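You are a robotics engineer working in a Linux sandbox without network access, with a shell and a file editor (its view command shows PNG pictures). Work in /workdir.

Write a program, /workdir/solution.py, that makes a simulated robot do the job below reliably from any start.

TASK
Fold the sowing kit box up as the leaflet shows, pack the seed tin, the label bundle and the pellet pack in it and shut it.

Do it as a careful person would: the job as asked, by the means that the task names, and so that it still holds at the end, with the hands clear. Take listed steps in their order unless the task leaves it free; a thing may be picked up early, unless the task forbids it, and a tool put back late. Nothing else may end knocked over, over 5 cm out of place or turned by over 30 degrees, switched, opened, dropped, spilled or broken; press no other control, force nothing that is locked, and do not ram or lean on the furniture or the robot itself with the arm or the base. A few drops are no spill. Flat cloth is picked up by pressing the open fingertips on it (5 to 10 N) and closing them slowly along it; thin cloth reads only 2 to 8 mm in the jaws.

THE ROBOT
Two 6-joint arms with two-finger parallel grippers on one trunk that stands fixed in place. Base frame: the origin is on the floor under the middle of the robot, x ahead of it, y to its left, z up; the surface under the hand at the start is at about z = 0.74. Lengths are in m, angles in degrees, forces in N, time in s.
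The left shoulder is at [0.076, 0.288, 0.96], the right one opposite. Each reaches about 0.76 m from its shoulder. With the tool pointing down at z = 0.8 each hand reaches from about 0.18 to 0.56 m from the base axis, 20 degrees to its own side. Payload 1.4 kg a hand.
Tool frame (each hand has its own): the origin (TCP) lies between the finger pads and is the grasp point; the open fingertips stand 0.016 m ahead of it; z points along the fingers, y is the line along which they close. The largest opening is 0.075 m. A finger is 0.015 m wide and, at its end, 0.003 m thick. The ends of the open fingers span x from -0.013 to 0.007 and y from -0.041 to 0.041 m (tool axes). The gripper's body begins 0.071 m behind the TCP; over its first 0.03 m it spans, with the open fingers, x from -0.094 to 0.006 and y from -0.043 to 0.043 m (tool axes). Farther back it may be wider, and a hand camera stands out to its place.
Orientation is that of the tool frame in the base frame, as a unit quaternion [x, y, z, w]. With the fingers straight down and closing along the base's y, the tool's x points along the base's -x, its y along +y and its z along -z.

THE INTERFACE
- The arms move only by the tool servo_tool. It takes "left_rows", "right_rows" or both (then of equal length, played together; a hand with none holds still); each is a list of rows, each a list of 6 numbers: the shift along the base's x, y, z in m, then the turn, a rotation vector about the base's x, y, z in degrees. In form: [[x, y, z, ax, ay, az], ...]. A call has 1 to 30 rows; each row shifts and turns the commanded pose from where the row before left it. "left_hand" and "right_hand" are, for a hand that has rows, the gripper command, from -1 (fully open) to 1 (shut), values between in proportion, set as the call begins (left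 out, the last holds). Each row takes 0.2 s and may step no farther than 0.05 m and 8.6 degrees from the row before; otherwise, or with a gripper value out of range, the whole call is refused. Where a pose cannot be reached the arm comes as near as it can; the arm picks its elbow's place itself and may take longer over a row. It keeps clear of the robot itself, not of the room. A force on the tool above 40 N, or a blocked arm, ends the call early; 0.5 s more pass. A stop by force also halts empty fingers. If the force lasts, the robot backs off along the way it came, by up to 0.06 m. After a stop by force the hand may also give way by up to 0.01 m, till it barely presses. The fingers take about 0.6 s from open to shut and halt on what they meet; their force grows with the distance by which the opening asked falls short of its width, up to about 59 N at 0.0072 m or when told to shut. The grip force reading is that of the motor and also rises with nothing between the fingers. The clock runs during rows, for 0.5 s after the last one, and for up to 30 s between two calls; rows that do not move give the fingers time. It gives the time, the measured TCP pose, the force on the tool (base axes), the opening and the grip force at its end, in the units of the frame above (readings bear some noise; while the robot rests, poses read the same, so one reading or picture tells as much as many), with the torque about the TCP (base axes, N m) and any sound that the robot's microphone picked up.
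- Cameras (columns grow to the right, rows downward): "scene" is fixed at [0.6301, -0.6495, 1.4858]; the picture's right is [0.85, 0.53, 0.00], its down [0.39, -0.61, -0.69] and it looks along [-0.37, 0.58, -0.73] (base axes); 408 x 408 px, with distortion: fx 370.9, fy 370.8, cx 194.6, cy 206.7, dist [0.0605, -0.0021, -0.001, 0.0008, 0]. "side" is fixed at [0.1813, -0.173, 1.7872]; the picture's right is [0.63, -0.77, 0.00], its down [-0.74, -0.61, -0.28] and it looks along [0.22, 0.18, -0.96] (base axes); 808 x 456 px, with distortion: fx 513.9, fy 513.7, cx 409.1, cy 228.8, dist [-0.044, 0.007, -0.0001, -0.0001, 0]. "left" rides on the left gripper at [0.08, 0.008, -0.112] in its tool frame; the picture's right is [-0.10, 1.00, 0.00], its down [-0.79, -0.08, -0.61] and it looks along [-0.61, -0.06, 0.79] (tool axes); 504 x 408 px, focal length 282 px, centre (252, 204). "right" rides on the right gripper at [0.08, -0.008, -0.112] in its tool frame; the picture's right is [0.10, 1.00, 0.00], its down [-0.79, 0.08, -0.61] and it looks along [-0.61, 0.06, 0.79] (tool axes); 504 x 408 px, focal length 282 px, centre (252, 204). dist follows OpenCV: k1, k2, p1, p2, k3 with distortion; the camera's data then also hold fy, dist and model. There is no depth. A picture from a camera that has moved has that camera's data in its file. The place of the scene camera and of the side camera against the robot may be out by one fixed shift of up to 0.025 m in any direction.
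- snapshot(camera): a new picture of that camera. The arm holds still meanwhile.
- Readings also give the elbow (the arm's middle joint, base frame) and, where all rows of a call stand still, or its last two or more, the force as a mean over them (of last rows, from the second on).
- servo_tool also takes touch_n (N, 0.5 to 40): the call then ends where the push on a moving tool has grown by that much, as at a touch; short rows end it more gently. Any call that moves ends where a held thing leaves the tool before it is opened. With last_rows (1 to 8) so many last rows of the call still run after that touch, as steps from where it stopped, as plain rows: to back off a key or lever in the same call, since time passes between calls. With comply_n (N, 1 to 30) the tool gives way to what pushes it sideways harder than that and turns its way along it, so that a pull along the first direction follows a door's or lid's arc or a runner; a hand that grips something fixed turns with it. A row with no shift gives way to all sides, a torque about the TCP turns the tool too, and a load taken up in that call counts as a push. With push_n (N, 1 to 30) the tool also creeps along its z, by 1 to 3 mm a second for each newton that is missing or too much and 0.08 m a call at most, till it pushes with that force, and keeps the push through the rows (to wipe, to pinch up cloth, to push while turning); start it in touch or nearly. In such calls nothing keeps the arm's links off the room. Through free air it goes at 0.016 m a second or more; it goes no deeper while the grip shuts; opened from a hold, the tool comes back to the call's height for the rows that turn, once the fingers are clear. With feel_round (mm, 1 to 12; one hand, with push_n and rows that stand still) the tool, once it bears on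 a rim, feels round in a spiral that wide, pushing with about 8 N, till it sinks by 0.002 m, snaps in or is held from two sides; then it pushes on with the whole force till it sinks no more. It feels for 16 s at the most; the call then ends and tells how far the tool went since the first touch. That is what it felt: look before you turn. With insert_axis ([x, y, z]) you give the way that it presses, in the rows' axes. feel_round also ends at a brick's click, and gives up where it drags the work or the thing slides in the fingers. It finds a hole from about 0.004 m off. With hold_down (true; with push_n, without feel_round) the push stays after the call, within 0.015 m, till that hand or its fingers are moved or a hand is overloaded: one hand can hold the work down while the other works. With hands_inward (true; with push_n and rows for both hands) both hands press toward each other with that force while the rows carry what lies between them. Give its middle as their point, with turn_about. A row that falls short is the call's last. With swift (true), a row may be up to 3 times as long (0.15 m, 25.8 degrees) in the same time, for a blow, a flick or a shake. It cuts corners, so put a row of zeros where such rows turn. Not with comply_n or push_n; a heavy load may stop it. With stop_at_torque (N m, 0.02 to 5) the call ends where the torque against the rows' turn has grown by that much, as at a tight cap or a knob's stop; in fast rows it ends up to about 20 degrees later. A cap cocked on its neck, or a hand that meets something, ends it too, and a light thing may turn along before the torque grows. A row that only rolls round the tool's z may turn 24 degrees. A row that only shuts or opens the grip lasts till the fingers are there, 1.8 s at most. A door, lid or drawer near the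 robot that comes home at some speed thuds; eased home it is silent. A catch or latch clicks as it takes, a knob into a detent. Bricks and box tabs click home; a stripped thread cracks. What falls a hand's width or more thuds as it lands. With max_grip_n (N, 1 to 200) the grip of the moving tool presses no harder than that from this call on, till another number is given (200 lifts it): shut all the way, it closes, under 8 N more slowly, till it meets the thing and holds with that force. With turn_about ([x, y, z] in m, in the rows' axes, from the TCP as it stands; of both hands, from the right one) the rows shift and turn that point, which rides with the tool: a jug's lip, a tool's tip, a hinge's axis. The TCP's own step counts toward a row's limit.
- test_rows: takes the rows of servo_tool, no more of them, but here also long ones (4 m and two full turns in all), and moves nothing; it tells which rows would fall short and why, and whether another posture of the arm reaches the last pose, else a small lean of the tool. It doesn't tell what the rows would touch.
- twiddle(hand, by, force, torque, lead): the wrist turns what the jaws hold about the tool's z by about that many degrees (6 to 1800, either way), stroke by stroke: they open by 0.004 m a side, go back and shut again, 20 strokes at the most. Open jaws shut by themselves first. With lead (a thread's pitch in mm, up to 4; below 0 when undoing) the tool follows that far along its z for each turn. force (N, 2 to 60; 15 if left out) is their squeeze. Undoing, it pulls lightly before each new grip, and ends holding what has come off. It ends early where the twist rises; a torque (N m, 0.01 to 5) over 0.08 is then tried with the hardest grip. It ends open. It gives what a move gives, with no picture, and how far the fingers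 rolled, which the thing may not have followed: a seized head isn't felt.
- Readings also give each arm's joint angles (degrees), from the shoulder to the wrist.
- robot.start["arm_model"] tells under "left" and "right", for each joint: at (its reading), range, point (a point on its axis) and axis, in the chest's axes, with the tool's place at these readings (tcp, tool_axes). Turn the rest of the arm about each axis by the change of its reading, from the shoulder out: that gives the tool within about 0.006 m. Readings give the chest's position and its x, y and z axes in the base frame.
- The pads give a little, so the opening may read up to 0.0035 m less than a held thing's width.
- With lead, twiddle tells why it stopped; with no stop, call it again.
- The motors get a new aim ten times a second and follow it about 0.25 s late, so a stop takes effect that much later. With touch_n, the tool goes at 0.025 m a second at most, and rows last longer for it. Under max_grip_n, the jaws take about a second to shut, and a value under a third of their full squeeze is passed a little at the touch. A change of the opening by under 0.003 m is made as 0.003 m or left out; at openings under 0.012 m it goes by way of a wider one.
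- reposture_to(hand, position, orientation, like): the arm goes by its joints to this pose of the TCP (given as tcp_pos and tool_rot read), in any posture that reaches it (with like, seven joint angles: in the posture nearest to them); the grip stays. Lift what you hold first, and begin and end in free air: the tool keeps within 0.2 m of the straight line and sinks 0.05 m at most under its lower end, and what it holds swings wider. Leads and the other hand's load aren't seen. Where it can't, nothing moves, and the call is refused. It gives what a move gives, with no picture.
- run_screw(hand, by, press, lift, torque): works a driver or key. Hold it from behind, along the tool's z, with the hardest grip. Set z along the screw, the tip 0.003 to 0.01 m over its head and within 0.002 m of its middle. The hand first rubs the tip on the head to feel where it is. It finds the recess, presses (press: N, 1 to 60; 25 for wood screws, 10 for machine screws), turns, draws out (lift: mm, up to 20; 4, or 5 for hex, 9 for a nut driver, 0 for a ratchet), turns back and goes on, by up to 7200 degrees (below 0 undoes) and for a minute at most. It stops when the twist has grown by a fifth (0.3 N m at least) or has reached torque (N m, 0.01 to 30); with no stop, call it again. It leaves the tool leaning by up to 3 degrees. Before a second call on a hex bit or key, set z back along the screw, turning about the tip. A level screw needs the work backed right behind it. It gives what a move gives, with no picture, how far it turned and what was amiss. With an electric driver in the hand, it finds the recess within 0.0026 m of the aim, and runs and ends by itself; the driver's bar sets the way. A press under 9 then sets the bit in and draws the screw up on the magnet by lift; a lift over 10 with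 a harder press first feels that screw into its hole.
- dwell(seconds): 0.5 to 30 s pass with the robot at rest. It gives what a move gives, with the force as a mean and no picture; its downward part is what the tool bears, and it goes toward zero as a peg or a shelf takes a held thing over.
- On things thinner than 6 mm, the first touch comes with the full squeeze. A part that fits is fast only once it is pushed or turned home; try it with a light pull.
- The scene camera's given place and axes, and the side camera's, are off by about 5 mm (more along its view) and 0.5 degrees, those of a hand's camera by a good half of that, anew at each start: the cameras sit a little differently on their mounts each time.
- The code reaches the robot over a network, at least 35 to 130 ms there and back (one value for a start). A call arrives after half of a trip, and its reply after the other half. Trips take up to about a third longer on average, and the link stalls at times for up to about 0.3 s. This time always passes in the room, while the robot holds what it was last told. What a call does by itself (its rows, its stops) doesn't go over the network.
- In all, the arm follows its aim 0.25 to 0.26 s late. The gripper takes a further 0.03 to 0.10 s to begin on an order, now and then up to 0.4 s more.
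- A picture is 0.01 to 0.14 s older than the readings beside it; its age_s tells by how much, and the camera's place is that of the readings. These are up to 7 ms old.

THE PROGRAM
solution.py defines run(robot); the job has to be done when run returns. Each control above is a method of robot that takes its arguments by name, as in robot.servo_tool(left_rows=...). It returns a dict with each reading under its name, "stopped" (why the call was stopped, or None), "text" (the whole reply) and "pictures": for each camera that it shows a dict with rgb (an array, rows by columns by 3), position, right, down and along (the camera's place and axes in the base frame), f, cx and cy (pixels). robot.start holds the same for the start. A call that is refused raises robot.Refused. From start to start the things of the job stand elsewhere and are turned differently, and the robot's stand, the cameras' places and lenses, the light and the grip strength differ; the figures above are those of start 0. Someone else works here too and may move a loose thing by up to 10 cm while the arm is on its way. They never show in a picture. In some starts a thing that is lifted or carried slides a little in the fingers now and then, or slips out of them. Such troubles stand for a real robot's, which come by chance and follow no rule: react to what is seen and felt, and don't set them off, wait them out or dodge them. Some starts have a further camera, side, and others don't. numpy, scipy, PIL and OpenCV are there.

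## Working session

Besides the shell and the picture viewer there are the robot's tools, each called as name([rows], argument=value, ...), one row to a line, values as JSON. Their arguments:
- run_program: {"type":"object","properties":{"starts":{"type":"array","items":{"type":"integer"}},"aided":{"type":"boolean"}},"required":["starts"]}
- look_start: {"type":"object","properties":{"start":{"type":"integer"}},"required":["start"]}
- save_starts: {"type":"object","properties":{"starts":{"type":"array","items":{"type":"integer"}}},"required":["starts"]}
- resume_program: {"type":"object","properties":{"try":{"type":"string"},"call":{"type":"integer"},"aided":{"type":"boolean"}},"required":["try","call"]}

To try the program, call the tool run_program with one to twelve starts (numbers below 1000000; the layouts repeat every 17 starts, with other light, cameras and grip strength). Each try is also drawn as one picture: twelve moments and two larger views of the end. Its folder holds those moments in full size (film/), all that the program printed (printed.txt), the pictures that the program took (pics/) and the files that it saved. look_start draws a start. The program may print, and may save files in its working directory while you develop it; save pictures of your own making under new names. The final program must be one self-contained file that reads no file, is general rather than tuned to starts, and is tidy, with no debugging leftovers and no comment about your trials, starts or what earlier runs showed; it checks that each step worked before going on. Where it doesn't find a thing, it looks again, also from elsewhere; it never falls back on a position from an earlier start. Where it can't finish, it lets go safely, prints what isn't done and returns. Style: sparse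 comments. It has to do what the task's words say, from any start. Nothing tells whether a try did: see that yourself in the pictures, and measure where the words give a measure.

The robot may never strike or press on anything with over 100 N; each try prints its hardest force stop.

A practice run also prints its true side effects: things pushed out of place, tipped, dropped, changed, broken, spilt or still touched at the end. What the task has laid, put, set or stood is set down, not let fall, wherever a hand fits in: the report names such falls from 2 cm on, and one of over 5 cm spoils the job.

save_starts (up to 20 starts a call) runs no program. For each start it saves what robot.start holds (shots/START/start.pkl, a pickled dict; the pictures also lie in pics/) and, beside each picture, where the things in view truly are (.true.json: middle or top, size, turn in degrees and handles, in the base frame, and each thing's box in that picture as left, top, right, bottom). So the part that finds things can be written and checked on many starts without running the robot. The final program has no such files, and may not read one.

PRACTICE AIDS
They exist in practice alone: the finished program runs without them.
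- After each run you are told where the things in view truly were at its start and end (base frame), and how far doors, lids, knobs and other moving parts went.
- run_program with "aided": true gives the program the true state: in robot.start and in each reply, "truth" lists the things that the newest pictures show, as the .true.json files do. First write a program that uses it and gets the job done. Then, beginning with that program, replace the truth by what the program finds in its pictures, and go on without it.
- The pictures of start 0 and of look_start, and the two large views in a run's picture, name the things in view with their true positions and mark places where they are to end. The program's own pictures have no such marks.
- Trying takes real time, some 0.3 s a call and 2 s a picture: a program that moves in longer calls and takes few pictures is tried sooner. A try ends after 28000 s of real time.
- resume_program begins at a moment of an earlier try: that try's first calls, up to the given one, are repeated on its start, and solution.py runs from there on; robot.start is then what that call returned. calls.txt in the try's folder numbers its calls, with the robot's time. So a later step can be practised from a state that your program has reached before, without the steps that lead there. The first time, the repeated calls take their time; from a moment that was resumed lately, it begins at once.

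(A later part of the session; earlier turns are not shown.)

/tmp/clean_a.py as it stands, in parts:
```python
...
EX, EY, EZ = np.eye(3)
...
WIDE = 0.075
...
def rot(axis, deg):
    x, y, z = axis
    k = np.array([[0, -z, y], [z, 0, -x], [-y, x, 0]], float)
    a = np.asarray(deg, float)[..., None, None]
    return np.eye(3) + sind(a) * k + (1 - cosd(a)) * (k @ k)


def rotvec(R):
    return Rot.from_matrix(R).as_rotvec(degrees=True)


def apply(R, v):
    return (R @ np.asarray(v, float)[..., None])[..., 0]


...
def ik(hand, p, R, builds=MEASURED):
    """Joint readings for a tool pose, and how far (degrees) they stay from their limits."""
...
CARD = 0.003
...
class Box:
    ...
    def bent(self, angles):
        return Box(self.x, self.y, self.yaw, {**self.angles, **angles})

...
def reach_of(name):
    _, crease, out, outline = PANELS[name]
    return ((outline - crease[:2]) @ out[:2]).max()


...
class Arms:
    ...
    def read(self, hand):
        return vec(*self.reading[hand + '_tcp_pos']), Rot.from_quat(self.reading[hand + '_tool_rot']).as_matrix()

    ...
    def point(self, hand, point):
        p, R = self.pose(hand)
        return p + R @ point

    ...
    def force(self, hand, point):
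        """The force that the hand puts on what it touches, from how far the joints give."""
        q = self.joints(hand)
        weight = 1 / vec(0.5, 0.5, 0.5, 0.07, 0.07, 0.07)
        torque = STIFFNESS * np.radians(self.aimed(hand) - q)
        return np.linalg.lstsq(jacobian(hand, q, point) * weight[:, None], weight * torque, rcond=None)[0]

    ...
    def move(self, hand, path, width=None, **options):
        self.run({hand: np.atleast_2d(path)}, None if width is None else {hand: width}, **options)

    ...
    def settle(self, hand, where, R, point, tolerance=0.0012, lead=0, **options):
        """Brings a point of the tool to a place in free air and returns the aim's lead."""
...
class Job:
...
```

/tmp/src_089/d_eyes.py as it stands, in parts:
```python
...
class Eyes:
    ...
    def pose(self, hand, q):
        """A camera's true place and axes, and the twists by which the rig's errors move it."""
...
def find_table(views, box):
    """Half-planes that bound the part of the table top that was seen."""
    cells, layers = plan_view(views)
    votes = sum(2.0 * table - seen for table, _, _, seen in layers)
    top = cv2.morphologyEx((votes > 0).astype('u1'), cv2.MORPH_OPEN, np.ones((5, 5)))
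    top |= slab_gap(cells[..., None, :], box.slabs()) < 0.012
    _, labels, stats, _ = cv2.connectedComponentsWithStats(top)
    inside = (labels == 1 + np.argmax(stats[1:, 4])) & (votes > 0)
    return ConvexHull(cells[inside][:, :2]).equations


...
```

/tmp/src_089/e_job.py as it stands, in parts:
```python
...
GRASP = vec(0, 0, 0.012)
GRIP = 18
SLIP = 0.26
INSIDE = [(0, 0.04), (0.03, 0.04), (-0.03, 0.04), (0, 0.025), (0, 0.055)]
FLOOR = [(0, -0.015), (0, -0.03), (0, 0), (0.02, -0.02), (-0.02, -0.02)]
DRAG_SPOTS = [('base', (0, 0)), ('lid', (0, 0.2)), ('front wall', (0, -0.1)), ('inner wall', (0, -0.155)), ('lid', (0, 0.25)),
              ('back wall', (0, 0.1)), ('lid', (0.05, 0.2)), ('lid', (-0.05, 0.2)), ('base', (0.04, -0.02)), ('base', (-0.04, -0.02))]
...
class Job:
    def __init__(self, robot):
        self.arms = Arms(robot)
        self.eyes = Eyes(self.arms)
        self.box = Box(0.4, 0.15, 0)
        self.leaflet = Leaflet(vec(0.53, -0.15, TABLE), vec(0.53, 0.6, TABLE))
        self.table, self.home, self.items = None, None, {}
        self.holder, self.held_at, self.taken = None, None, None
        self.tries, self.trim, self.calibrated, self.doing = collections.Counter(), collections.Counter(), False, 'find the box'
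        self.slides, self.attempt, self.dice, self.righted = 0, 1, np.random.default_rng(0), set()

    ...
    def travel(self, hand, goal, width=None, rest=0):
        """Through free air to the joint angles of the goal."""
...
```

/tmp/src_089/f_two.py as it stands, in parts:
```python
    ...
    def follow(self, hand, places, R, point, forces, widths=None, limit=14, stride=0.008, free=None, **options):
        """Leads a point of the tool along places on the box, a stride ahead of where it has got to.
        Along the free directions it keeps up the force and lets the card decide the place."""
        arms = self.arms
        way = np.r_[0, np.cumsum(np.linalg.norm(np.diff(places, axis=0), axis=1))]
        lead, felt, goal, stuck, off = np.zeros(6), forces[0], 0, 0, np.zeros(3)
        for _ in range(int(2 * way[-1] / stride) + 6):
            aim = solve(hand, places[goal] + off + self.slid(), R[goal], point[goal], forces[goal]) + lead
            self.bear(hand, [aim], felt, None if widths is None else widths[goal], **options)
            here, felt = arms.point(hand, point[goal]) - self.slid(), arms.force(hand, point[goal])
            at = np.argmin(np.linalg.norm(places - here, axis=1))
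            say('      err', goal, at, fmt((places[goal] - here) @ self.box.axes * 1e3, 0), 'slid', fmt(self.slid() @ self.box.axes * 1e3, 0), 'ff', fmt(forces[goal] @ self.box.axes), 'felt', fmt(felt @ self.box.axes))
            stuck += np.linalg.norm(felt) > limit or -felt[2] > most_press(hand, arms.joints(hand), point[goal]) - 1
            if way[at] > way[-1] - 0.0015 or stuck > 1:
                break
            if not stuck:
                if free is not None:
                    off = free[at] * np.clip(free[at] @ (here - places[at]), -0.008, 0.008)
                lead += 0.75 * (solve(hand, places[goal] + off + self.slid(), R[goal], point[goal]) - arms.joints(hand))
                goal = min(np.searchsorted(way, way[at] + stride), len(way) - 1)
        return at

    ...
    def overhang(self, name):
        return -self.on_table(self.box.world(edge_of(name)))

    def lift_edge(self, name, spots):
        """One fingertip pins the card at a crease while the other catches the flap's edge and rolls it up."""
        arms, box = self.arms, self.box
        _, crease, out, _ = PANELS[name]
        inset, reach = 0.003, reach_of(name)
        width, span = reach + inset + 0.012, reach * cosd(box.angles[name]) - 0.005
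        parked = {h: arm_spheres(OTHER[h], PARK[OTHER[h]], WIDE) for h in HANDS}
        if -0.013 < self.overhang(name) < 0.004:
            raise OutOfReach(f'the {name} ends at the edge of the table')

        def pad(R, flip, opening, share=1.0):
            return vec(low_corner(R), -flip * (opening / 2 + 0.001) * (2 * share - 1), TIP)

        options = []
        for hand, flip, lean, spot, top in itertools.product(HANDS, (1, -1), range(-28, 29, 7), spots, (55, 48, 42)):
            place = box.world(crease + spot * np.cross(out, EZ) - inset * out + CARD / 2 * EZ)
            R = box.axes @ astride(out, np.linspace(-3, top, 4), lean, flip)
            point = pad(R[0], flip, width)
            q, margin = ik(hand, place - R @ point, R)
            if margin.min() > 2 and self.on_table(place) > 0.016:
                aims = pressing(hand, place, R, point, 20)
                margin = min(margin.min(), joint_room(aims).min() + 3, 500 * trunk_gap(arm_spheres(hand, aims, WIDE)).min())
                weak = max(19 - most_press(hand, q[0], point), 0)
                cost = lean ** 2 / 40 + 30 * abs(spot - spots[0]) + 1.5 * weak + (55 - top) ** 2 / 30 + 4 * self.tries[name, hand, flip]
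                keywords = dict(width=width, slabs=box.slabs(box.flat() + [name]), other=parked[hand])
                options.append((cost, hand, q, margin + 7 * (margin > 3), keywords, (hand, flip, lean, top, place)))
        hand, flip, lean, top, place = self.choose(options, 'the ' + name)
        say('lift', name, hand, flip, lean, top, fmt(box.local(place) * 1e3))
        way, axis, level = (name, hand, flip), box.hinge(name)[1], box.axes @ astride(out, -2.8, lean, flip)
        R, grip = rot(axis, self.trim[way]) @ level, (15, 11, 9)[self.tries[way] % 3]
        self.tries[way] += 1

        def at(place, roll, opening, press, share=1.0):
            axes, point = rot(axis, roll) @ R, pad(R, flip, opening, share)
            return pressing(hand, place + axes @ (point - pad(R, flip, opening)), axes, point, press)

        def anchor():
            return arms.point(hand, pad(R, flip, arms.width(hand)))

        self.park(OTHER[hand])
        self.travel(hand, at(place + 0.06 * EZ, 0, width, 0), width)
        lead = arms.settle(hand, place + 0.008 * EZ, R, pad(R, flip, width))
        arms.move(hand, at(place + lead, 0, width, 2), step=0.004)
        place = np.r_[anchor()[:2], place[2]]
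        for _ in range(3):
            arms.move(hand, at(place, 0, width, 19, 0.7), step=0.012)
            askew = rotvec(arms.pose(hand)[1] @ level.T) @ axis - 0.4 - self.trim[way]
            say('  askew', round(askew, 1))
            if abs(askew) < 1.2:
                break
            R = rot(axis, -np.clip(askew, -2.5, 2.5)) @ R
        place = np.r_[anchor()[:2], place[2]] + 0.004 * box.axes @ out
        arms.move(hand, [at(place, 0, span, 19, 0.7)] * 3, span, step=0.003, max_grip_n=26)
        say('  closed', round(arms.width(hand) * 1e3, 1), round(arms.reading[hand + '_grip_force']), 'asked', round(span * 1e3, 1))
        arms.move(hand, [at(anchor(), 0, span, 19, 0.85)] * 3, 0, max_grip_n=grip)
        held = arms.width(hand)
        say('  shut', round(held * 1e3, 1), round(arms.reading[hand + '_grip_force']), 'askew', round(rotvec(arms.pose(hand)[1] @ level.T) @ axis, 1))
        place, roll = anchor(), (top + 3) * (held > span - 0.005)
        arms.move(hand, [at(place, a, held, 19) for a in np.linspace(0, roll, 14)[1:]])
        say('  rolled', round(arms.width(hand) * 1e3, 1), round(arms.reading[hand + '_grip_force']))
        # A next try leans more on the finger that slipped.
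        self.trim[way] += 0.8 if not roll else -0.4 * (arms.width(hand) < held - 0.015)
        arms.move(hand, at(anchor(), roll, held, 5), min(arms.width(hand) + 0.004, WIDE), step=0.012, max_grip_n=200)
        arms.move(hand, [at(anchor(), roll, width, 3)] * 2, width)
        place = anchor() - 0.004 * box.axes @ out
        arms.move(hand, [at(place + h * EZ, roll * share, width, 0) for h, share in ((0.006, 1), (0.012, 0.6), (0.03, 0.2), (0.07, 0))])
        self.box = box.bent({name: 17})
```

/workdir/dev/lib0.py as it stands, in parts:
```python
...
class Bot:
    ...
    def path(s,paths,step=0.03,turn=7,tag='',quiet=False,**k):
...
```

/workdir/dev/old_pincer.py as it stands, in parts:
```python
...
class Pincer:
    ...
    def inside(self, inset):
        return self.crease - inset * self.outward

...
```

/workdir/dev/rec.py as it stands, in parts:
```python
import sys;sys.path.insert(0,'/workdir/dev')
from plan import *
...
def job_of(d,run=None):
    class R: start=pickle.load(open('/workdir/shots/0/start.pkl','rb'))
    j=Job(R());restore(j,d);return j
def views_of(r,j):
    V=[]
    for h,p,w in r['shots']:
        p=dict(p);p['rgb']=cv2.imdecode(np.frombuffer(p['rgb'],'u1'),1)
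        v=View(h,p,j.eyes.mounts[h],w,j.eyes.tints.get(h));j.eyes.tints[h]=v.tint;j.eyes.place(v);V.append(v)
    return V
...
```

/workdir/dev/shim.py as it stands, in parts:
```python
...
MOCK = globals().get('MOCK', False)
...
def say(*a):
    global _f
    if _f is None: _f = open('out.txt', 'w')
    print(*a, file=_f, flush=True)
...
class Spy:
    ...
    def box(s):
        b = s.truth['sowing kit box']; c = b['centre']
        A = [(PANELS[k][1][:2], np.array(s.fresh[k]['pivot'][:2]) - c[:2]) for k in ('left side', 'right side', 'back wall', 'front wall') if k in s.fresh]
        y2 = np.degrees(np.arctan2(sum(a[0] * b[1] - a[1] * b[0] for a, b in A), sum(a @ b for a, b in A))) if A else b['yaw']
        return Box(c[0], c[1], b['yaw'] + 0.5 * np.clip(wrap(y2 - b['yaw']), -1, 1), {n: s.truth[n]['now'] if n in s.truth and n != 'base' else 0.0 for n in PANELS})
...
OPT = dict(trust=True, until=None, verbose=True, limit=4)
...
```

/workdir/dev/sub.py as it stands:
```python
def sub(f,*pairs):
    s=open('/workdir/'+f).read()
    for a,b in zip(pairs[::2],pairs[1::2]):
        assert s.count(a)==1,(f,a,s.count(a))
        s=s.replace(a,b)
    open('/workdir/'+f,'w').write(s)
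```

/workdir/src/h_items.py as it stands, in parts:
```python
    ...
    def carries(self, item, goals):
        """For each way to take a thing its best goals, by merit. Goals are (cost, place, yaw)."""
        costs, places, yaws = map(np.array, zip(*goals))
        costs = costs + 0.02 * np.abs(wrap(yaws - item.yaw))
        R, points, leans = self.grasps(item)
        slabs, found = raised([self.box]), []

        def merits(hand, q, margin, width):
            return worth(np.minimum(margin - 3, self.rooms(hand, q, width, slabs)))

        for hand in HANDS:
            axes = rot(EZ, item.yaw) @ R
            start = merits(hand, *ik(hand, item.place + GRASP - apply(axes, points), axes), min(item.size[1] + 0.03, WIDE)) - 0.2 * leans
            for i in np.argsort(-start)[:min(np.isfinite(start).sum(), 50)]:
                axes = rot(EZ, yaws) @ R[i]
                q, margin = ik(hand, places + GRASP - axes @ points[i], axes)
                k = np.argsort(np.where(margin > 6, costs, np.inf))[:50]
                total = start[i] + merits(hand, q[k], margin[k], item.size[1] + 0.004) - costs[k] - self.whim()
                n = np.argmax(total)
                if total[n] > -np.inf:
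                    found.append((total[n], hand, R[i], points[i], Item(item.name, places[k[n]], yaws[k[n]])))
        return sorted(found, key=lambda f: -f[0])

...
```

```bash
cd /workdir && cp -r src /tmp/src_ctx20 && cat > /tmp/e1.py <<'E'
import sys;sys.path.insert(0,'/workdir/dev')
from sub import sub
sub('src/d_eyes.py','''    """Half-planes that bound the part of the table top that was seen."""''','''    """Half-planes that bound the part of the table top that was seen, the last its straight near edge."""''',
'''    inside = (labels == 1 + np.argmax(stats[1:, 4])) & (votes > 0)
    return ConvexHull(cells[inside][:, :2]).equations
''','''    inside = labels == 1 + np.argmax(stats[1:, 4])
    bounds = ConvexHull(cells[inside & (votes > 0)][:, :2]).equations
    border = ((cells[:-1] + cells[1:]) / 2)[(inside & (votes > 0))[1:] & ~inside[:-1]]
    border, lines = border[border[:, 0] < 0.45], []
    for normal in rot(EZ, np.arange(-20, 20.1, 0.5))[..., 0]:
        across = border @ normal
        lines += [(np.sum(on), *-normal[:2], across[on].mean()) for on in np.abs(across - across[::4, None]) < 0.003]
    count, *edge = max(lines, default=[0])
    return np.vstack([bounds, edge]) if count > 50 else bounds
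''')
sub('src/h_items.py','''            start = merits(hand, *ik(hand, item.place + GRASP - apply(axes, points), axes), min(item.size[1] + 0.03, WIDE)) - 0.2 * leans
''','''            q, margin = ik(hand, item.place + GRASP - apply(axes, points), axes)
            start = np.min([merits(hand, q, margin, min(item.size[1] + gap, WIDE)) for gap in (0.004, 0.03)], axis=0) - 0.2 * leans
''')
sub('src/f_two.py','''        lead, felt, goal, stuck, off = np.zeros(6), forces[0], 0, 0, np.zeros(3)
''','''        lead, felt, goal, stuck, off = np.zeros(6), forces[0], 0, 0, np.zeros(3)
        friction, limit = arms.force(hand, point[0]), max(limit, min(5 + 2.5 * self.attempt, 15))
''','''            stuck += np.linalg.norm(felt) > limit or -felt[2]''','''            stuck += min(np.linalg.norm(felt), np.linalg.norm(felt - friction)) > limit or -felt[2]''',
'''        inset, reach = 0.003, reach_of(name)
        width, span = reach + inset + 0.012, reach''','''        reach, outward = reach_of(name), box.axes @ out
        width, span = reach + 0.015, reach''',
"if -0.013 < self.overhang(name) < 0.004:","if -0.02 < self.overhang(name) < 0.005:",
"- inset * out + CARD / 2 * EZ)","- 0.003 * out + CARD / 2 * EZ)",
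'''        R, grip = rot(axis, self.trim[way]) @ level, (15, 11, 9)[self.tries[way] % 3]
''','''        trim, grip, inset = LIFTS[self.tries[way] % len(LIFTS)]
        R, target = rot(axis, trim) @ level, place - inset * outward
''',
'''        self.travel(hand, at(place + 0.06 * EZ, 0, width, 0), width)
        lead = arms.settle(hand, place + 0.008 * EZ, R, pad(R, flip, width))
        arms.move(hand, at(place + lead, 0, width, 2), step=0.004)
        place = np.r_[anchor()[:2], place[2]]
        for _ in range(3):
            arms.move(hand, at(place, 0, width, 19, 0.7), step=0.012)
            askew = rotvec(arms.pose(hand)[1] @ level.T) @ axis - 0.4 - self.trim[way]
            say('  askew', round(askew, 1))
            if abs(askew) < 1.2:
                break
            R = rot(axis, -np.clip(askew, -2.5, 2.5)) @ R
        place = np.r_[anchor()[:2], place[2]] + 0.004 * box.axes @ out
''','''        self.travel(hand, at(target + 0.06 * EZ, 0, width, 0), width)
        # The fingertips creep toward the robot as they come to bear, and the inner one must stay short of the crease.
        aim = target + 0.004 * min(outward[0], 0) * outward
        for left in (2, 1, 0):
            lead = arms.settle(hand, aim + 0.008 * EZ, R, pad(R, flip, width))
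            arms.move(hand, at(aim + lead, 0, width, 2), step=0.004)
            place = np.r_[anchor()[:2], place[2]]
            arms.move(hand, at(place, 0, width, 19, 0.7), step=0.012)
            past = (anchor() - target) @ outward
            say('  past', round(past * 1e3, 1))
            if -0.004 < past < 0.003 or not left:
                break
            aim = aim - past * outward
            arms.move(hand, [at(place + h * EZ, 0, width, 0) for h in (0, 0.02)], step=0.012)
        for _ in range(2):
            askew = rotvec(arms.pose(hand)[1] @ level.T) @ axis - 0.4 - trim
            say('  askew', round(askew, 1))
            if abs(askew) > 1.2:
                R = rot(axis, -np.clip(askew, -2.5, 2.5)) @ R
                arms.move(hand, at(place, 0, width, 19, 0.7), step=0.012)
        place = np.r_[anchor()[:2], place[2]] + 0.004 * outward
''',
'''        # A next try leans more on the finger that slipped.
        self.trim[way] += 0.8 if not roll else -0.4 * (arms.width(hand) < held - 0.015)
''','',
"place = anchor() - 0.004 * box.axes @ out","place = anchor() - 0.004 * outward")
sub('src/e_job.py',"self.tries, self.trim, self.calibrated, self.doing = collections.Counter(), collections.Counter(), False, 'find the box'","self.tries, self.calibrated, self.doing = collections.Counter(), False, 'find the box'",
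"SLIP = 0.26\n","SLIP = 0.26\n# Ways to pinch a flat flap, tried in turn: added roll in degrees, grip, and how much farther in the inner finger is set.\nLIFTS = [(0, 15, 0), (0.7, 12, 0.003), (-0.6, 15, 0.001), (1.3, 10, 0.004)]\n")
E
python /tmp/e1.py; grep -n "trim" src/*.py dev/shim.py | cut -c1-120; sed -n '120,175p' dev/shim.py; cat > dev/edges2.py <<'E'
import sys;sys.path.insert(0,'/workdir/dev')
from rec import *
import collections
R=collections.defaultdict(list)
for p in sys.argv[1:]:
    for d in sorted(glob.glob(f'/workdir/runs/{p}_start*')):
        try: r=pickle.load(open(d+'/rec.pkl','rb'))
        except Exception: continue
        if r['kind']!='survey' or r['after']['table'] is None: continue
        j=job_of(r['after']);V=views_of(r,j);t=time.time();T=find_table(V,j.box);t=time.time()-t
        xs=np.arange(0.1,0.45,0.001);o=[]
        for y in (-0.3,0.3):
            on=-(np.c_[xs,0*xs+y]@T[:,:2].T+T[:,2]).max(-1);o.append(round(1e3*xs[np.argmax(on>0)]))
        s=int(d.split('start')[1]);R[s%17].append((s,*o))
for k in sorted(R): print(k,*R[k])
print(t)
E
python dev/edges2.py 085 086 087 089 091
```

```text
src/f_two.py:393:        trim, grip, inset = LIFTS[self.tries[way] % len(LIFTS)]
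src/f_two.py:394:        R, target = rot(axis, trim) @ level, place - inset * outward
src/f_two.py:420:            askew = rotvec(arms.pose(hand)[1] @ level.T) @ axis - 0.4 - trim
                T = j.spy.box(); o += f' err {(b.x-T.x)*1e3:.1f} {(b.y-T.y)*1e3:.1f} {wrap(b.yaw-T.yaw):.1f}'
                o += ' ' + ' '.join(f"{SHORT[n]}={T.angles[n]:.0f}" + ('' if n in j.seen else '?') + (f'({b.angles[n]-T.angles[n]:+.0f})' if abs(b.angles[n]-T.angles[n]) > 1.5 else '') for n in PANELS if max(abs(T.angles[n]), abs(b.angles[n])) > 1.5)
                for n, i in j.items.items():
                    if n in j.seen and (kind != 'look' or np.linalg.norm(i.place[:2] - j.seen[n]['centre'][:2]) > 0.006): o += f" {n[-6:]}{fmt((i.place[:2] - j.seen[n]['centre'][:2]) * 1e3, 0)}" + ('' if i.round else f"{wrap(i.yaw - j.seen[n]['yaw'], 180):.0f}")
                if OPT['trust'] and kind == 'look' and not MOCK: j.box = (T if np.hypot(b.x - T.x, b.y - T.y) > 0.007 or abs(wrap(b.yaw - T.yaw)) > 2 else b).bent({n: T.angles[n] if n in j.seen else b.angles[n] for n in PANELS})
            else: o += ' ' + ' '.join(f'{SHORT[n]}={a:.0f}' for n, a in b.angles.items() if abs(a) > 1.5)
            say(o, *[f'MISSING {n}' for n in SIZES if n not in j.items]); j.spy.keep()
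    def survey(j):
        if STATE: return
        j.noted('survey', Job.survey); d = plain(j)
        xs = np.arange(0.1, 0.45, 0.002); ys = np.arange(-0.7, 0, 0.002)
        say('  leaflet', *[fmt(p[:2], 3) for p in d['leaflet']], 'near', round(xs[np.argmax(j.on_table(np.c_[xs, 0 * xs]) > 0)], 3), 'right', round(ys[np.argmax(j.on_table(np.c_[0 * ys + 0.42, ys]) > 0)], 3), 'home', fmt(d['home'], 3), 'rig', *[fmt(r[:9]) for r in j.eyes.rig.reshape(2, -1)])
    def calibrate(j):
        j.noted('calibrate', Job.calibrate); say('  rig', *[fmt(r) for r in j.eyes.rig.reshape(2, -1)])
    def look(j, changed=(), loose=()): j.noted('look', Job.look, changed, loose, changed=list(changed), loose=list(loose))
    def look_again(j, hand, item): return j.noted('hover', Job.look_again, hand, item, name=item.name)
    def inspect(j, name): return j.noted('inspect', Job.inspect, name, name=name)
    def search(j, name): j.noted('search', Job.search, name, name=name)
    def steps(j):
        for step in Job.steps(j):
            if OPT['until'] and re.search(OPT['until'], step[0]) or j.tries[step[0]] >= OPT['limit'] and 'slide' not in step[0]: raise Stop
            yield step
def run(robot):
    job = DevJob(robot)
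    try: job.work(); say('DONE')
    except Stop: say('STOPPED')
    except Trouble as trouble:
        say('FAILED', job.doing, trouble); job.recover()
    except Exception:
        import traceback; say('CRASH', traceback.format_exc())
        if MOCK: raise
0 (34, 173, 174) (51, 172, 171) (85, 171, 171)
1 (18, 223, 217) (35, 221, 216) (52, 223, 218) (69, 223, 218)
2 (36, 132, 143)
3 (20, 167, 177) (37, 176, 171)
4 (55, 274, 274) (106, 273, 274) (72, 269, 270) (89, 270, 270)
5 (56, 219, 219) (90, 224, 223)
6 (57, 275, 270)
7 (24, 224, 223) (41, 224, 223) (58, 224, 223)
8 (25, 175, 175) (42, 168, 162) (59, 171, 150)
9 (26, 174, 170) (43, 171, 174) (77, 174, 169) (94, 173, 173)
10 (27, 324, 321) (44, 324, 319) (61, 324, 319)
11 (28, 319, 322) (62, 325, 320) (96, 319, 324)
12 (29, 223, 223) (46, 219, 219)
13 (30, 325, 320) (47, 324, 319) (64, 323, 323) (81, 319, 318)
14 (31, 171, 171) (65, 173, 174) (99, 178, 172)
15 (32, 175, 175) (49, 175, 175)
16 (33, 176, 171) (50, 171, 171) (67, 171, 171) (84, 173, 173)
0.06219482421875
```

```bash
cd /workdir && cat > dev/mkexp.py <<'E'
s=open('/workdir/src/f_two.py').read()
m=s[s.index('    def lift_edge'):]
def rep(a,b):
    global m
    assert a in m,a
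    m=m.replace(a,b)
rep("trim, grip, inset = LIFTS[self.tries[way] % len(LIFTS)]","trim, grip, inset = self.variant; say('  variant', *self.variant)")
rep("        self.tries[way] += 1\n","")
rep("(top + 3) * (held > span - 0.005)","17")
rep("np.linspace(0, roll, 14)","np.linspace(0, roll, 6)")
rep("        arms.move(hand, at(anchor(), roll, held, 5), min(","""        say('  RESULT', round(self.spy.truth[name]['now'], 1) if name in self.spy.fresh else 'unseen')
        arms.move(hand, [at(place, a, held, 19) for a in np.linspace(roll, 4, 4)[1:]]); roll = 4
        arms.move(hand, at(anchor(), roll, held, 5), min(""")
rep("        self.box = box.bent({name: 17})","")
open('/tmp/exp.py','w').write('''
OPT.update(until="", trust=False, limit=50)
class Exp(DevJob):
'''+m+'''
    def steps(j):
        for step in Job.steps(j):
            if 'lift' not in step[0]: yield step
            break
        n = j.count = getattr(j, 'count', -1) + 1
        if n >= (3 if MOCK else 26): raise Stop
        near, far = ('left', 'right') if abs(j.box.yaw) < 90 else ('right', 'left')
        name = [near + ' lid wing', near + ' side', near + ' lid wing', far + ' lid wing', near + ' lid wing', near + ' side', far + ' side'][n % 7]
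        rng = np.random.default_rng(n + int(j.arms.robot.start['left_tcp_pos'][0] * 1e4) * 100)
        j.variant = (float(rng.choice([-0.7, 0, 0.7, 1.4])), int(rng.choice([10, 15])), float(rng.choice([0, 0.004])))
        s = -1 if 'left' in name else 1
        yield f'lift {name} {n}', functools.partial(j.lift_edge, name, [-s * 0.013, s * 0.012] if 'wing' in name else [0, 0.03, -0.03]), [], []
DevJob = Exp
''')
E
python dev/mkexp.py && ./mk /tmp/exp.py 0 | tail -12
```

```text
dry ok, calls 161
```

run_program(starts=[69,77,94,72,81,96,58,57,84,89,61,56], aided=true)

```text
start 69: the program ran to its end; ended at 1103 s after 622 calls; force stops 1, the hardest at 40 N; side effects: none; picture: runs/092_start69/film.png
truly, at the start (base frame, m): sowing kit box middle [0.385, 0.115, 0.741], turned 43.0 degrees; seed tin middle [0.519, -0.279, 0.75], turned 110.0 degrees; sowing kit box inside top [0.384, 0.116, 0.743], turned 43.0 degrees; label bundle middle [0.606, -0.052, 0.749], turned 156.0 degrees; pellet pack middle [0.474, -0.129, 0.75], turned -116.0 degrees; sowing kit box back wall middle [0.317, 0.189, 0.741], turned to -0.0 degrees (shut 90.0, open 0.0); sowing kit box left back ear middle [0.24, 0.117, 0.741], turned to 0.0 degrees (shut 90.0, open 0.0); sowing kit box left side middle [0.308, 0.043, 0.741], turned to 0.0 degrees (shut 90.0, open 0.0); sowing kit box left front ear middle [0.378, -0.032, 0.741], turned to -0.0 degrees (shut 90.0, open 0.0); sowing kit box lid middle [0.252, 0.259, 0.741], turned to -0.0 degrees (shut 90.0, open 0.0); sowing kit box left lid wing middle [0.18, 0.196, 0.741], turned to 0.0 degrees (shut 90.0, open 0.0); sowing kit box right back ear middle [0.394, 0.26, 0.741], turned to 0.0 degrees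 (shut 90.0, open 0.0); sowing kit box right side middle [0.463, 0.187, 0.741], turned to -0.0 degrees (shut 90.0, open 0.0); sowing kit box front wall middle [0.454, 0.041, 0.741], turned to -0.0 degrees (shut 90.0, open 0.0); sowing kit box wall top middle [0.473, 0.021, 0.741], turned to -0.0 degrees (shut 90.0, open 0.0); sowing kit box right lid wing middle [0.32, 0.326, 0.741], turned to 0.0 degrees (shut 90.0, open 0.0)
truly, at the end (base frame, m): sowing kit box middle [0.381, -0.034, 0.742], turned 2.0 degrees; seed tin middle [0.519, -0.279, 0.75], turned 110.0 degrees; sowing kit box inside top [0.381, -0.032, 0.743], turned 2.0 degrees; label bundle middle [0.487, 0.339, 0.749], turned 179.0 degrees; pellet pack middle [0.414, -0.298, 0.75], turned -90.0 degrees; sowing kit box left lid wing middle [0.278, 0.161, 0.745], turned to 10.8 degrees (shut 90.0, open 0.0); sowing kit box lid middle [0.373, 0.162, 0.741], turned to 0.1 degrees (shut 90.0, open 0.0); sowing kit box left front ear middle [0.279, -0.141, 0.743], turned to 0.2 degrees (shut 90.0, open 0.0); sowing kit box left side middle [0.275, -0.038, 0.743], turned to 3.3 degrees (shut 90.0, open 0.0); sowing kit box front wall middle [0.385, -0.135, 0.742], turned to 0.4 degrees (shut 90.0, open 0.0); sowing kit box wall top middle [0.386, -0.162, 0.742], turned to -0.1 degrees (shut 90.0, open 0.0); sowing kit box left back ear middle [0.271, 0.062, 0.743], turned to 0.3 degrees (shut 90.0, open 0.0); sowing kit box lid flap middle [0.369, 0.253, 0.742], turned to 0.6 degrees (shut 90.0, open 0.0); sowing kit box back wall middle [0.377, 0.067, 0.742], turned to -0.1 degrees (shut 90.0, open 0.0); sowing kit box inner wall middle [0.387, -0.189, 0.742], turned to 0.1 degrees (shut 90.0, open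 0.0); sowing kit box right lid wing middle [0.468, 0.169, 0.743], turned to 5.5 degrees (shut 90.0, open 0.0)
truly, parts that move: sowing kit box back wall turns from 90 (shut) to 0 (open) degrees: -0 at the start, -0.3 to 0.2 on the way, -0.1 at the end; sowing kit box left back ear turns from 90 (shut) to 0 (open) degrees: 0 at the start, 0 to 0.5 on the way, 0.3 at the end; sowing kit box left side turns from 90 (shut) to 0 (open) degrees: 0 at the start, 0 to 19.9 on the way, 3.3 at the end; sowing kit box left front ear turns from 90 (shut) to 0 (open) degrees: -0 at the start, -0 to 0.3 on the way, 0.2 at the end; sowing kit box lid turns from 90 (shut) to 0 (open) degrees: -0 at the start, -0.2 to 0.2 on the way, 0.1 at the end; sowing kit box left lid wing turns from 90 (shut) to 0 (open) degrees: 0 at the start, 0 to 28.7 on the way, 10.8 at the end; sowing kit box right back ear turns from 90 (shut) to 0 (open) degrees: 0 at the start, 0 to 0.6 on the way, 0.4 at the end; sowing kit box right side turns from 90 (shut) to 0 (open) degrees: -0 at the start, -0.1 to 17 on the way, 1.7 at the end

start 77: the program ran to its end; ended at 1132 s after 629 calls; force stops 0; side effects: none; picture: runs/092_start77/film.png
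truly, at the start (base frame, m): sowing kit box middle [0.43, 0.21, 0.742], turned -15.0 degrees; seed tin middle [0.527, -0.131, 0.75], turned -91.0 degrees; sowing kit box inside top [0.43, 0.211, 0.743], turned -15.0 degrees; label bundle middle [0.298, -0.073, 0.749], turned 77.0 degrees; pellet pack middle [0.44, -0.049, 0.75], turned 77.0 degrees; sowing kit box left side middle [0.327, 0.236, 0.742], turned to -0.0 degrees (shut 90.0, open 0.0); sowing kit box left front ear middle [0.302, 0.137, 0.742], turned to 0.0 degrees (shut 90.0, open 0.0); sowing kit box front wall middle [0.404, 0.112, 0.741], turned to 0.0 degrees (shut 90.0, open 0.0); sowing kit box left back ear middle [0.353, 0.333, 0.742], turned to 0.0 degrees (shut 90.0, open 0.0); sowing kit box wall top middle [0.398, 0.086, 0.741], turned to 0.0 degrees (shut 90.0, open 0.0); sowing kit box inner wall middle [0.391, 0.06, 0.741], turned to 0.0 degrees (shut 90.0, open 0.0); sowing kit box back wall middle [0.455, 0.307, 0.742], turned to -0.0 degrees (shut 90.0, open 0.0); sowing kit box right side middle [0.532, 0.183, 0.742], turned to -0.0 degrees (shut 90.0, open 0.0); sowing kit box right front ear middle [0.506, 0.084, 0.742], turned to -0.0 degrees (shut 90.0, open 0.0); sowing kit box left lid wing middle [0.388, 0.427, 0.741], turned to 0.0 degrees (shut 90.0, open 0.0); sowing kit box right back ear middle [0.557, 0.28, 0.742], turned to 0.0 degrees (shut 90.0, open 0.0)
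truly, at the end (base frame, m): sowing kit box middle [0.373, -0.04, 0.742], turned 2.0 degrees; seed tin middle [0.455, -0.297, 0.75], turned -87.0 degrees; sowing kit box inside top [0.373, -0.038, 0.743], turned 2.0 degrees; label bundle middle [0.337, -0.28, 0.749], turned -1.0 degrees; pellet pack middle [0.553, -0.318, 0.75], turned 90.0 degrees; sowing kit box left lid wing middle [0.272, 0.157, 0.744], turned to 8.3 degrees (shut 90.0, open 0.0); sowing kit box lid middle [0.367, 0.157, 0.741], turned to 0.1 degrees (shut 90.0, open 0.0); sowing kit box left front ear middle [0.271, -0.145, 0.743], turned to 0.2 degrees (shut 90.0, open 0.0); sowing kit box front wall middle [0.376, -0.14, 0.742], turned to 0.1 degrees (shut 90.0, open 0.0); sowing kit box left side middle [0.268, -0.043, 0.743], turned to 3.3 degrees (shut 90.0, open 0.0); sowing kit box wall top middle [0.377, -0.168, 0.742], turned to -0.1 degrees (shut 90.0, open 0.0); sowing kit box left back ear middle [0.265, 0.057, 0.743], turned to 0.0 degrees (shut 90.0, open 0.0); sowing kit box lid flap middle [0.365, 0.247, 0.742], turned to 0.6 degrees (shut 90.0, open 0.0); sowing kit box back wall middle [0.37, 0.061, 0.742], turned to -0.1 degrees (shut 90.0, open 0.0); sowing kit box inner wall middle [0.378, -0.195, 0.742], turned to 0.1 degrees (shut 90.0, open 0.0); sowing kit box right lid wing middle [0.462, 0.162, 0.745], turned to 10.1 degrees (shut 90.0, open 0.0)
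truly, parts that move: sowing kit box left side turns from 90 (shut) to 0 (open) degrees: -0 at the start, -0 to 17.9 on the way, 3.3 at the end; sowing kit box left front ear turns from 90 (shut) to 0 (open) degrees: 0 at the start, 0 to 0.3 on the way, 0.2 at the end; sowing kit box front wall turns from 90 (shut) to 0 (open) degrees: 0 at the start, -0.1 to 0.3 on the way, 0.1 at the end; sowing kit box left back ear turns from 90 (shut) to 0 (open) degrees: 0 at the start, 0 to 0 on the way, 0 at the end; sowing kit box wall top turns from 90 (shut) to 0 (open) degrees: 0 at the start, -0.1 to 0 on the way, -0.1 at the end; sowing kit box inner wall turns from 90 (shut) to 0 (open) degrees: 0 at the start, 0 to 0.1 on the way, 0.1 at the end; sowing kit box back wall turns from 90 (shut) to 0 (open) degrees: -0 at the start, -0.2 to 0.1 on the way, -0.1 at the end; sowing kit box right side turns from 90 (shut) to 0 (open) degrees: -0 at the start, -0 to 22.5 on the way, 4.3 at the end

start 94: the program ran to its end; ended at 1101 s after 628 calls; force stops 0; side effects: none; picture: runs/092_start94/film.png
truly, at the start (base frame, m): sowing kit box middle [0.43, 0.21, 0.742], turned -15.0 degrees; seed tin middle [0.527, -0.131, 0.75], turned -91.0 degrees; sowing kit box inside top [0.43, 0.211, 0.743], turned -15.0 degrees; label bundle middle [0.298, -0.073, 0.749], turned 77.0 degrees; pellet pack middle [0.44, -0.048, 0.75], turned 77.0 degrees; sowing kit box left front ear middle [0.302, 0.137, 0.742], turned to 0.0 degrees (shut 90.0, open 0.0); sowing kit box left side middle [0.327, 0.236, 0.742], turned to -0.0 degrees (shut 90.0, open 0.0); sowing kit box front wall middle [0.404, 0.112, 0.741], turned to 0.0 degrees (shut 90.0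, open 0.0); sowing kit box wall top middle [0.398, 0.086, 0.741], turned to 0.0 degrees (shut 90.0, open 0.0); sowing kit box inner wall middle [0.391, 0.06, 0.741], turned to 0.0 degrees (shut 90.0, open 0.0); sowing kit box left back ear middle [0.353, 0.333, 0.742], turned to 0.0 degrees (shut 90.0, open 0.0); sowing kit box right front ear middle [0.506, 0.084, 0.742], turned to -0.0 degrees (shut 90.0, open 0.0); sowing kit box back wall middle [0.455, 0.307, 0.742], turned to -0.0 degrees (shut 90.0, open 0.0); sowing kit box right side middle [0.532, 0.183, 0.742], turned to -0.0 degrees (shut 90.0, open 0.0); sowing kit box left lid wing middle [0.388, 0.427, 0.741], turned to 0.0 degrees (shut 90.0, open 0.0); sowing kit box right back ear middle [0.557, 0.28, 0.742], turned to 0.0 degrees (shut 90.0, open 0.0)
truly, at the end (base frame, m): sowing kit box middle [0.381, -0.042, 0.742], turned 0.0 degrees; seed tin middle [0.456, -0.298, 0.75], turned -91.0 degrees; sowing kit box inside top [0.381, -0.04, 0.743], turned 0.0 degrees; label bundle middle [0.338, -0.278, 0.749], turned 0.0 degrees; pellet pack middle [0.555, -0.314, 0.75], turned 90.0 degrees; sowing kit box left lid wing middle [0.286, 0.158, 0.745], turned to 12.2 degrees (shut 90.0, open 0.0); sowing kit box lid middle [0.381, 0.155, 0.741], turned to 0.0 degrees (shut 90.0, open 0.0); sowing kit box left front ear middle [0.275, -0.144, 0.744], turned to 0.4 degrees (shut 90.0, open 0.0); sowing kit box left side middle [0.275, -0.041, 0.744], turned to 4.8 degrees (shut 90.0, open 0.0); sowing kit box front wall middle [0.381, -0.142, 0.742], turned to 0.4 degrees (shut 90.0, open 0.0); sowing kit box wall top middle [0.381, -0.17, 0.742], turned to -0.1 degrees (shut 90.0, open 0.0); sowing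 kit box left back ear middle [0.276, 0.059, 0.744], turned to 0.3 degrees (shut 90.0, open 0.0); sowing kit box lid flap middle [0.381, 0.246, 0.742], turned to 0.6 degrees (shut 90.0, open 0.0); sowing kit box back wall middle [0.381, 0.059, 0.742], turned to -0.0 degrees (shut 90.0, open 0.0); sowing kit box inner wall middle [0.381, -0.197, 0.742], turned to 0.0 degrees (shut 90.0, open 0.0); sowing kit box right lid wing middle [0.477, 0.158, 0.743], turned to 5.8 degrees (shut 90.0, open 0.0)
truly, parts that move: sowing kit box left front ear turns from 90 (shut) to 0 (open) degrees: 0 at the start, 0 to 0.7 on the way, 0.4 at the end; sowing kit box left side turns from 90 (shut) to 0 (open) degrees: -0 at the start, -0 to 20.7 on the way, 4.8 at the end; sowing kit box front wall turns from 90 (shut) to 0 (open) degrees: 0 at the start, 0 to 0.7 on the way, 0.4 at the end; sowing kit box wall top turns from 90 (shut) to 0 (open) degrees: 0 at the start, -0.1 to 0 on the way, -0.1 at the end; sowing kit box inner wall turns from 90 (shut) to 0 (open) degrees: 0 at the start, 0 to 0.1 on the way, 0 at the end; sowing kit box left back ear turns from 90 (shut) to 0 (open) degrees: 0 at the start, 0 to 0.4 on the way, 0.3 at the end; sowing kit box right front ear turns from 90 (shut) to 0 (open) degrees: -0 at the start, -0 to 0.3 on the way, 0.1 at the end; sowing kit box back wall turns from 90 (shut) to 0 (open) degrees: -0 at the start, -0.8 to 0.1 on the way, -0 at the end

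start 72: the program ran to its end; ended at 1106 s after 609 calls; force stops 0; side effects: none; picture: runs/092_start72/film.png
truly, at the start (base frame, m): sowing kit box middle [0.396, 0.126, 0.741], turned -4.0 degrees; seed tin middle [0.64, -0.06, 0.75], turned 154.0 degrees; sowing kit box inside top [0.396, 0.128, 0.743], turned -4.0 degrees; label bundle middle [0.54, -0.19, 0.749], turned 154.0 degrees; pellet pack middle [0.535, -0.094, 0.75], turned -54.0 degrees; sowing kit box back wall middle [0.402, 0.227, 0.741], turned to -0.0 degrees (shut 90.0, open 0.0); sowing kit box left back ear middle [0.297, 0.233, 0.741], turned to 0.0 degrees (shut 90.0, open 0.0); sowing kit box left side middle [0.29, 0.133, 0.741], turned to -0.0 degrees (shut 90.0, open 0.0); sowing kit box lid middle [0.409, 0.322, 0.741], turned to 0.0 degrees (shut 90.0, open 0.0); sowing kit box left lid wing middle [0.314, 0.331, 0.741], turned to 0.0 degrees (shut 90.0, open 0.0); sowing kit box right back ear middle [0.507, 0.219, 0.741], turned to 0.0 degrees (shut 90.0, open 0.0); sowing kit box right side middle [0.501, 0.119, 0.741], turned to -0.0 degrees (shut 90.0, open 0.0); sowing kit box front wall middle [0.389, 0.025, 0.741], turned to -0.0 degrees (shut 90.0, open 0.0); sowing kit box left front ear middle [0.283, 0.031, 0.741], turned to -0.0 degrees (shut 90.0, open 0.0); sowing kit box wall top middle [0.387, -0.002, 0.741], turned to -0.0 degrees (shut 90.0, open 0.0); sowing kit box inner wall middle [0.385, -0.029, 0.741], turned to 0.0 degrees (shut 90.0, open 0.0)
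truly, at the end (base frame, m): sowing kit box middle [0.373, -0.01, 0.742], turned 2.0 degrees; seed tin middle [0.64, -0.06, 0.75], turned 154.0 degrees; sowing kit box inside top [0.373, -0.009, 0.743], turned 2.0 degrees; label bundle middle [0.471, -0.28, 0.749], turned -180.0 degrees; pellet pack middle [0.358, -0.297, 0.75], turned -90.0 degrees; sowing kit box left lid wing middle [0.272, 0.186, 0.745], turned to 12.3 degrees (shut 90.0, open 0.0); sowing kit box left front ear middle [0.271, -0.116, 0.745], turned to 0.0 degrees (shut 90.0, open 0.0); sowing kit box lid middle [0.366, 0.186, 0.741], turned to 0.1 degrees (shut 90.0, open 0.0); sowing kit box left side middle [0.268, -0.014, 0.745], turned to 9.3 degrees (shut 90.0, open 0.0); sowing kit box front wall middle [0.376, -0.111, 0.742], turned to 0.3 degrees (shut 90.0, open 0.0); sowing kit box wall top middle [0.377, -0.138, 0.742], turned to -0.1 degrees (shut 90.0, open 0.0); sowing kit box left back ear middle [0.264, 0.086, 0.745], turned to -0.0 degrees (shut 90.0, open 0.0); sowing kit box lid flap middle [0.364, 0.277, 0.742], turned to 0.5 degrees (shut 90.0, open 0.0); sowing kit box back wall middle [0.37, 0.09, 0.742], turned to -0.1 degrees (shut 90.0, open 0.0); sowing kit box inner wall middle [0.378, -0.165, 0.742], turned to 0.1 degrees (shut 90.0, open 0.0); sowing kit box right lid wing middle [0.462, 0.192, 0.743], turned to 5.5 degrees (shut 90.0, open 0.0)
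truly, parts that move: sowing kit box back wall turns from 90 (shut) to 0 (open) degrees: -0 at the start, -0.2 to 0.2 on the way, -0.1 at the end; sowing kit box left back ear turns from 90 (shut) to 0 (open) degrees: 0 at the start, 0 to 0 on the way, -0 at the end; sowing kit box left side turns from 90 (shut) to 0 (open) degrees: -0 at the start, -0 to 25.9 on the way, 9.3 at the end; sowing kit box lid turns from 90 (shut) to 0 (open) degrees: 0 at the start, -0.2 to 0.2 on the way, 0.1 at the end; sowing kit box left lid wing turns from 90 (shut) to 0 (open) degrees: 0 at the start, 0 to 30.5 on the way, 12.3 at the end; sowing kit box right back ear turns from 90 (shut) to 0 (open) degrees: 0 at the start, 0 to 0.4 on the way, 0.4 at the end; sowing kit box right side turns from 90 (shut) to 0 (open) degrees: -0 at the start, -0 to 17.6 on the way, 2.4 at the end; sowing kit box front wall turns from 90 (shut) to 0 (open) degrees: -0 at the start, -0.1 to 0.4 on the way, 0.3 at the end

start 81: the program ran to its end; ended at 1099 s after 572 calls; force stops 3, the hardest at 40 N; side effects: none; picture: runs/092_start81/film.png
truly, at the start (base frame, m): sowing kit box middle [0.459, 0.148, 0.741], turned 18.0 degrees; seed tin middle [0.531, -0.086, 0.75], turned 12.0 degrees; sowing kit box inside top [0.459, 0.15, 0.743], turned 18.0 degrees; label bundle middle [0.753, -0.137, 0.749], turned -131.0 degrees; pellet pack middle [0.559, -0.287, 0.75], turned -12.0 degrees; sowing kit box left side middle [0.359, 0.115, 0.741], turned to 0.0 degrees (shut 90.0, open 0.0); sowing kit box left front ear middle [0.391, 0.018, 0.741], turned to -0.0 degrees (shut 90.0, open 0.0); sowing kit box left back ear middle [0.327, 0.21, 0.741], turned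 to 0.0 degrees (shut 90.0, open 0.0); sowing kit box front wall middle [0.491, 0.053, 0.741], turned to -0.0 degrees (shut 90.0, open 0.0); sowing kit box wall top middle [0.5, 0.027, 0.741], turned to -0.0 degrees (shut 90.0, open 0.0); sowing kit box back wall middle [0.427, 0.244, 0.741], turned to -0.0 degrees (shut 90.0, open 0.0); sowing kit box inner wall middle [0.508, 0.001, 0.741], turned to 0.0 degrees (shut 90.0, open 0.0); sowing kit box left lid wing middle [0.306, 0.307, 0.741], turned to 0.0 degrees (shut 90.0, open 0.0); sowing kit box right side middle [0.559, 0.182, 0.741], turned to -0.0 degrees (shut 90.0, open 0.0); sowing kit box lid middle [0.397, 0.335, 0.741], turned to -0.0 degrees (shut 90.0, open 0.0); sowing kit box right front ear middle [0.592, 0.085, 0.741], turned to -0.0 degrees (shut 90.0, open 0.0)
truly, at the end (base frame, m): sowing kit box middle [0.444, -0.04, 0.742], turned 4.0 degrees; seed tin middle [0.436, -0.3, 0.75], turned -1.0 degrees; sowing kit box inside top [0.443, -0.039, 0.743], turned 4.0 degrees; label bundle middle [0.753, -0.137, 0.749], turned -131.0 degrees; pellet pack middle [0.559, -0.287, 0.75], turned -12.0 degrees; sowing kit box left front ear middle [0.346, -0.151, 0.745], turned to 0.0 degrees (shut 90.0, open 0.0); sowing kit box left lid wing middle [0.334, 0.151, 0.745], turned to 11.3 degrees (shut 90.0, open 0.0); sowing kit box left side middle [0.338, -0.049, 0.745], turned to 7.4 degrees (shut 90.0, open 0.0); sowing kit box lid middle [0.429, 0.155, 0.741], turned to 0.0 degrees (shut 90.0, open 0.0); sowing kit box front wall middle [0.451, -0.141, 0.742], turned to 0.2 degrees (shut 90.0, open 0.0); sowing kit box wall top middle [0.453, -0.168, 0.742], turned to -0.2 degrees (shut 90.0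, open 0.0); sowing kit box lid flap middle [0.422, 0.246, 0.742], turned to 0.4 degrees (shut 90.0, open 0.0); sowing kit box inner wall middle [0.455, -0.195, 0.742], turned to 0.1 degrees (shut 90.0, open 0.0); sowing kit box left back ear middle [0.331, 0.051, 0.745], turned to 0.1 degrees (shut 90.0, open 0.0); sowing kit box back wall middle [0.436, 0.06, 0.742], turned to -0.1 degrees (shut 90.0, open 0.0); sowing kit box right lid wing middle [0.523, 0.166, 0.743], turned to 5.9 degrees (shut 90.0, open 0.0)
truly, parts that move: sowing kit box left side turns from 90 (shut) to 0 (open) degrees: 0 at the start, 0 to 24.4 on the way, 7.4 at the end; sowing kit box left front ear turns from 90 (shut) to 0 (open) degrees: -0 at the start, -0 to 0.1 on the way, 0 at the end; sowing kit box left back ear turns from 90 (shut) to 0 (open) degrees: 0 at the start, 0 to 0.1 on the way, 0.1 at the end; sowing kit box front wall turns from 90 (shut) to 0 (open) degrees: -0 at the start, -0 to 0.3 on the way, 0.2 at the end; sowing kit box wall top turns from 90 (shut) to 0 (open) degrees: -0 at the start, -0.2 to -0 on the way, -0.2 at the end; sowing kit box back wall turns from 90 (shut) to 0 (open) degrees: -0 at the start, -0.1 to 0.1 on the way, -0.1 at the end; sowing kit box inner wall turns from 90 (shut) to 0 (open) degrees: 0 at the start, 0 to 0.2 on the way, 0.1 at the end; sowing kit box left lid wing turns from 90 (shut) to 0 (open) degrees: 0 at the start, 0 to 29.3 on the way, 11.3 at the end

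start 96: the program ran to its end; ended at 1146 s after 649 calls; force stops 1, the hardest at 40 N; side effects: none; picture: runs/092_start96/film.png
truly, at the start (base frame, m): sowing kit box middle [0.496, 0.133, 0.741], turned 13.0 degrees; seed tin middle [0.539, -0.292, 0.75], turned -161.0 degrees; sowing kit box inside top [0.496, 0.135, 0.743], turned 13.0 degrees; label bundle middle [0.597, -0.148, 0.749], turned 162.0 degrees; pellet pack middle [0.469, -0.144, 0.75], turned -174.0 degrees; sowing kit box left side middle [0.394, 0.109, 0.741], turned to -0.0 degrees (shut 90.0, open 0.0); sowing kit box left back ear middle [0.371, 0.207, 0.741], turned to 0.0 degrees (shut 90.0, open 0.0); sowing kit box left front ear middle [0.417, 0.01, 0.741], turned to -0.0 degrees (shut 90.0, open 0.0); sowing kit box back wall middle [0.474, 0.232, 0.741], turned to -0.0 degrees (shut 90.0, open 0.0); sowing kit box left lid wing middle [0.358, 0.306, 0.741], turned to 0.0 degrees (shut 90.0, open 0.0); sowing kit box front wall middle [0.519, 0.035, 0.741], turned to -0.0 degrees (shut 90.0, open 0.0); sowing kit box wall top middle [0.526, 0.009, 0.741], turned to -0.0 degrees (shut 90.0, open 0.0); sowing kit box inner wall middle [0.532, -0.018, 0.741], turned to 0.0 degrees (shut 90.0, open 0.0); sowing kit box lid middle [0.452, 0.325, 0.741], turned to 0.0 degrees (shut 90.0, open 0.0); sowing kit box right side middle [0.599, 0.157, 0.741], turned to -0.0 degrees (shut 90.0, open 0.0); sowing kit box right back ear middle [0.576, 0.255, 0.741], turned to 0.0 degrees (shut 90.0, open 0.0)
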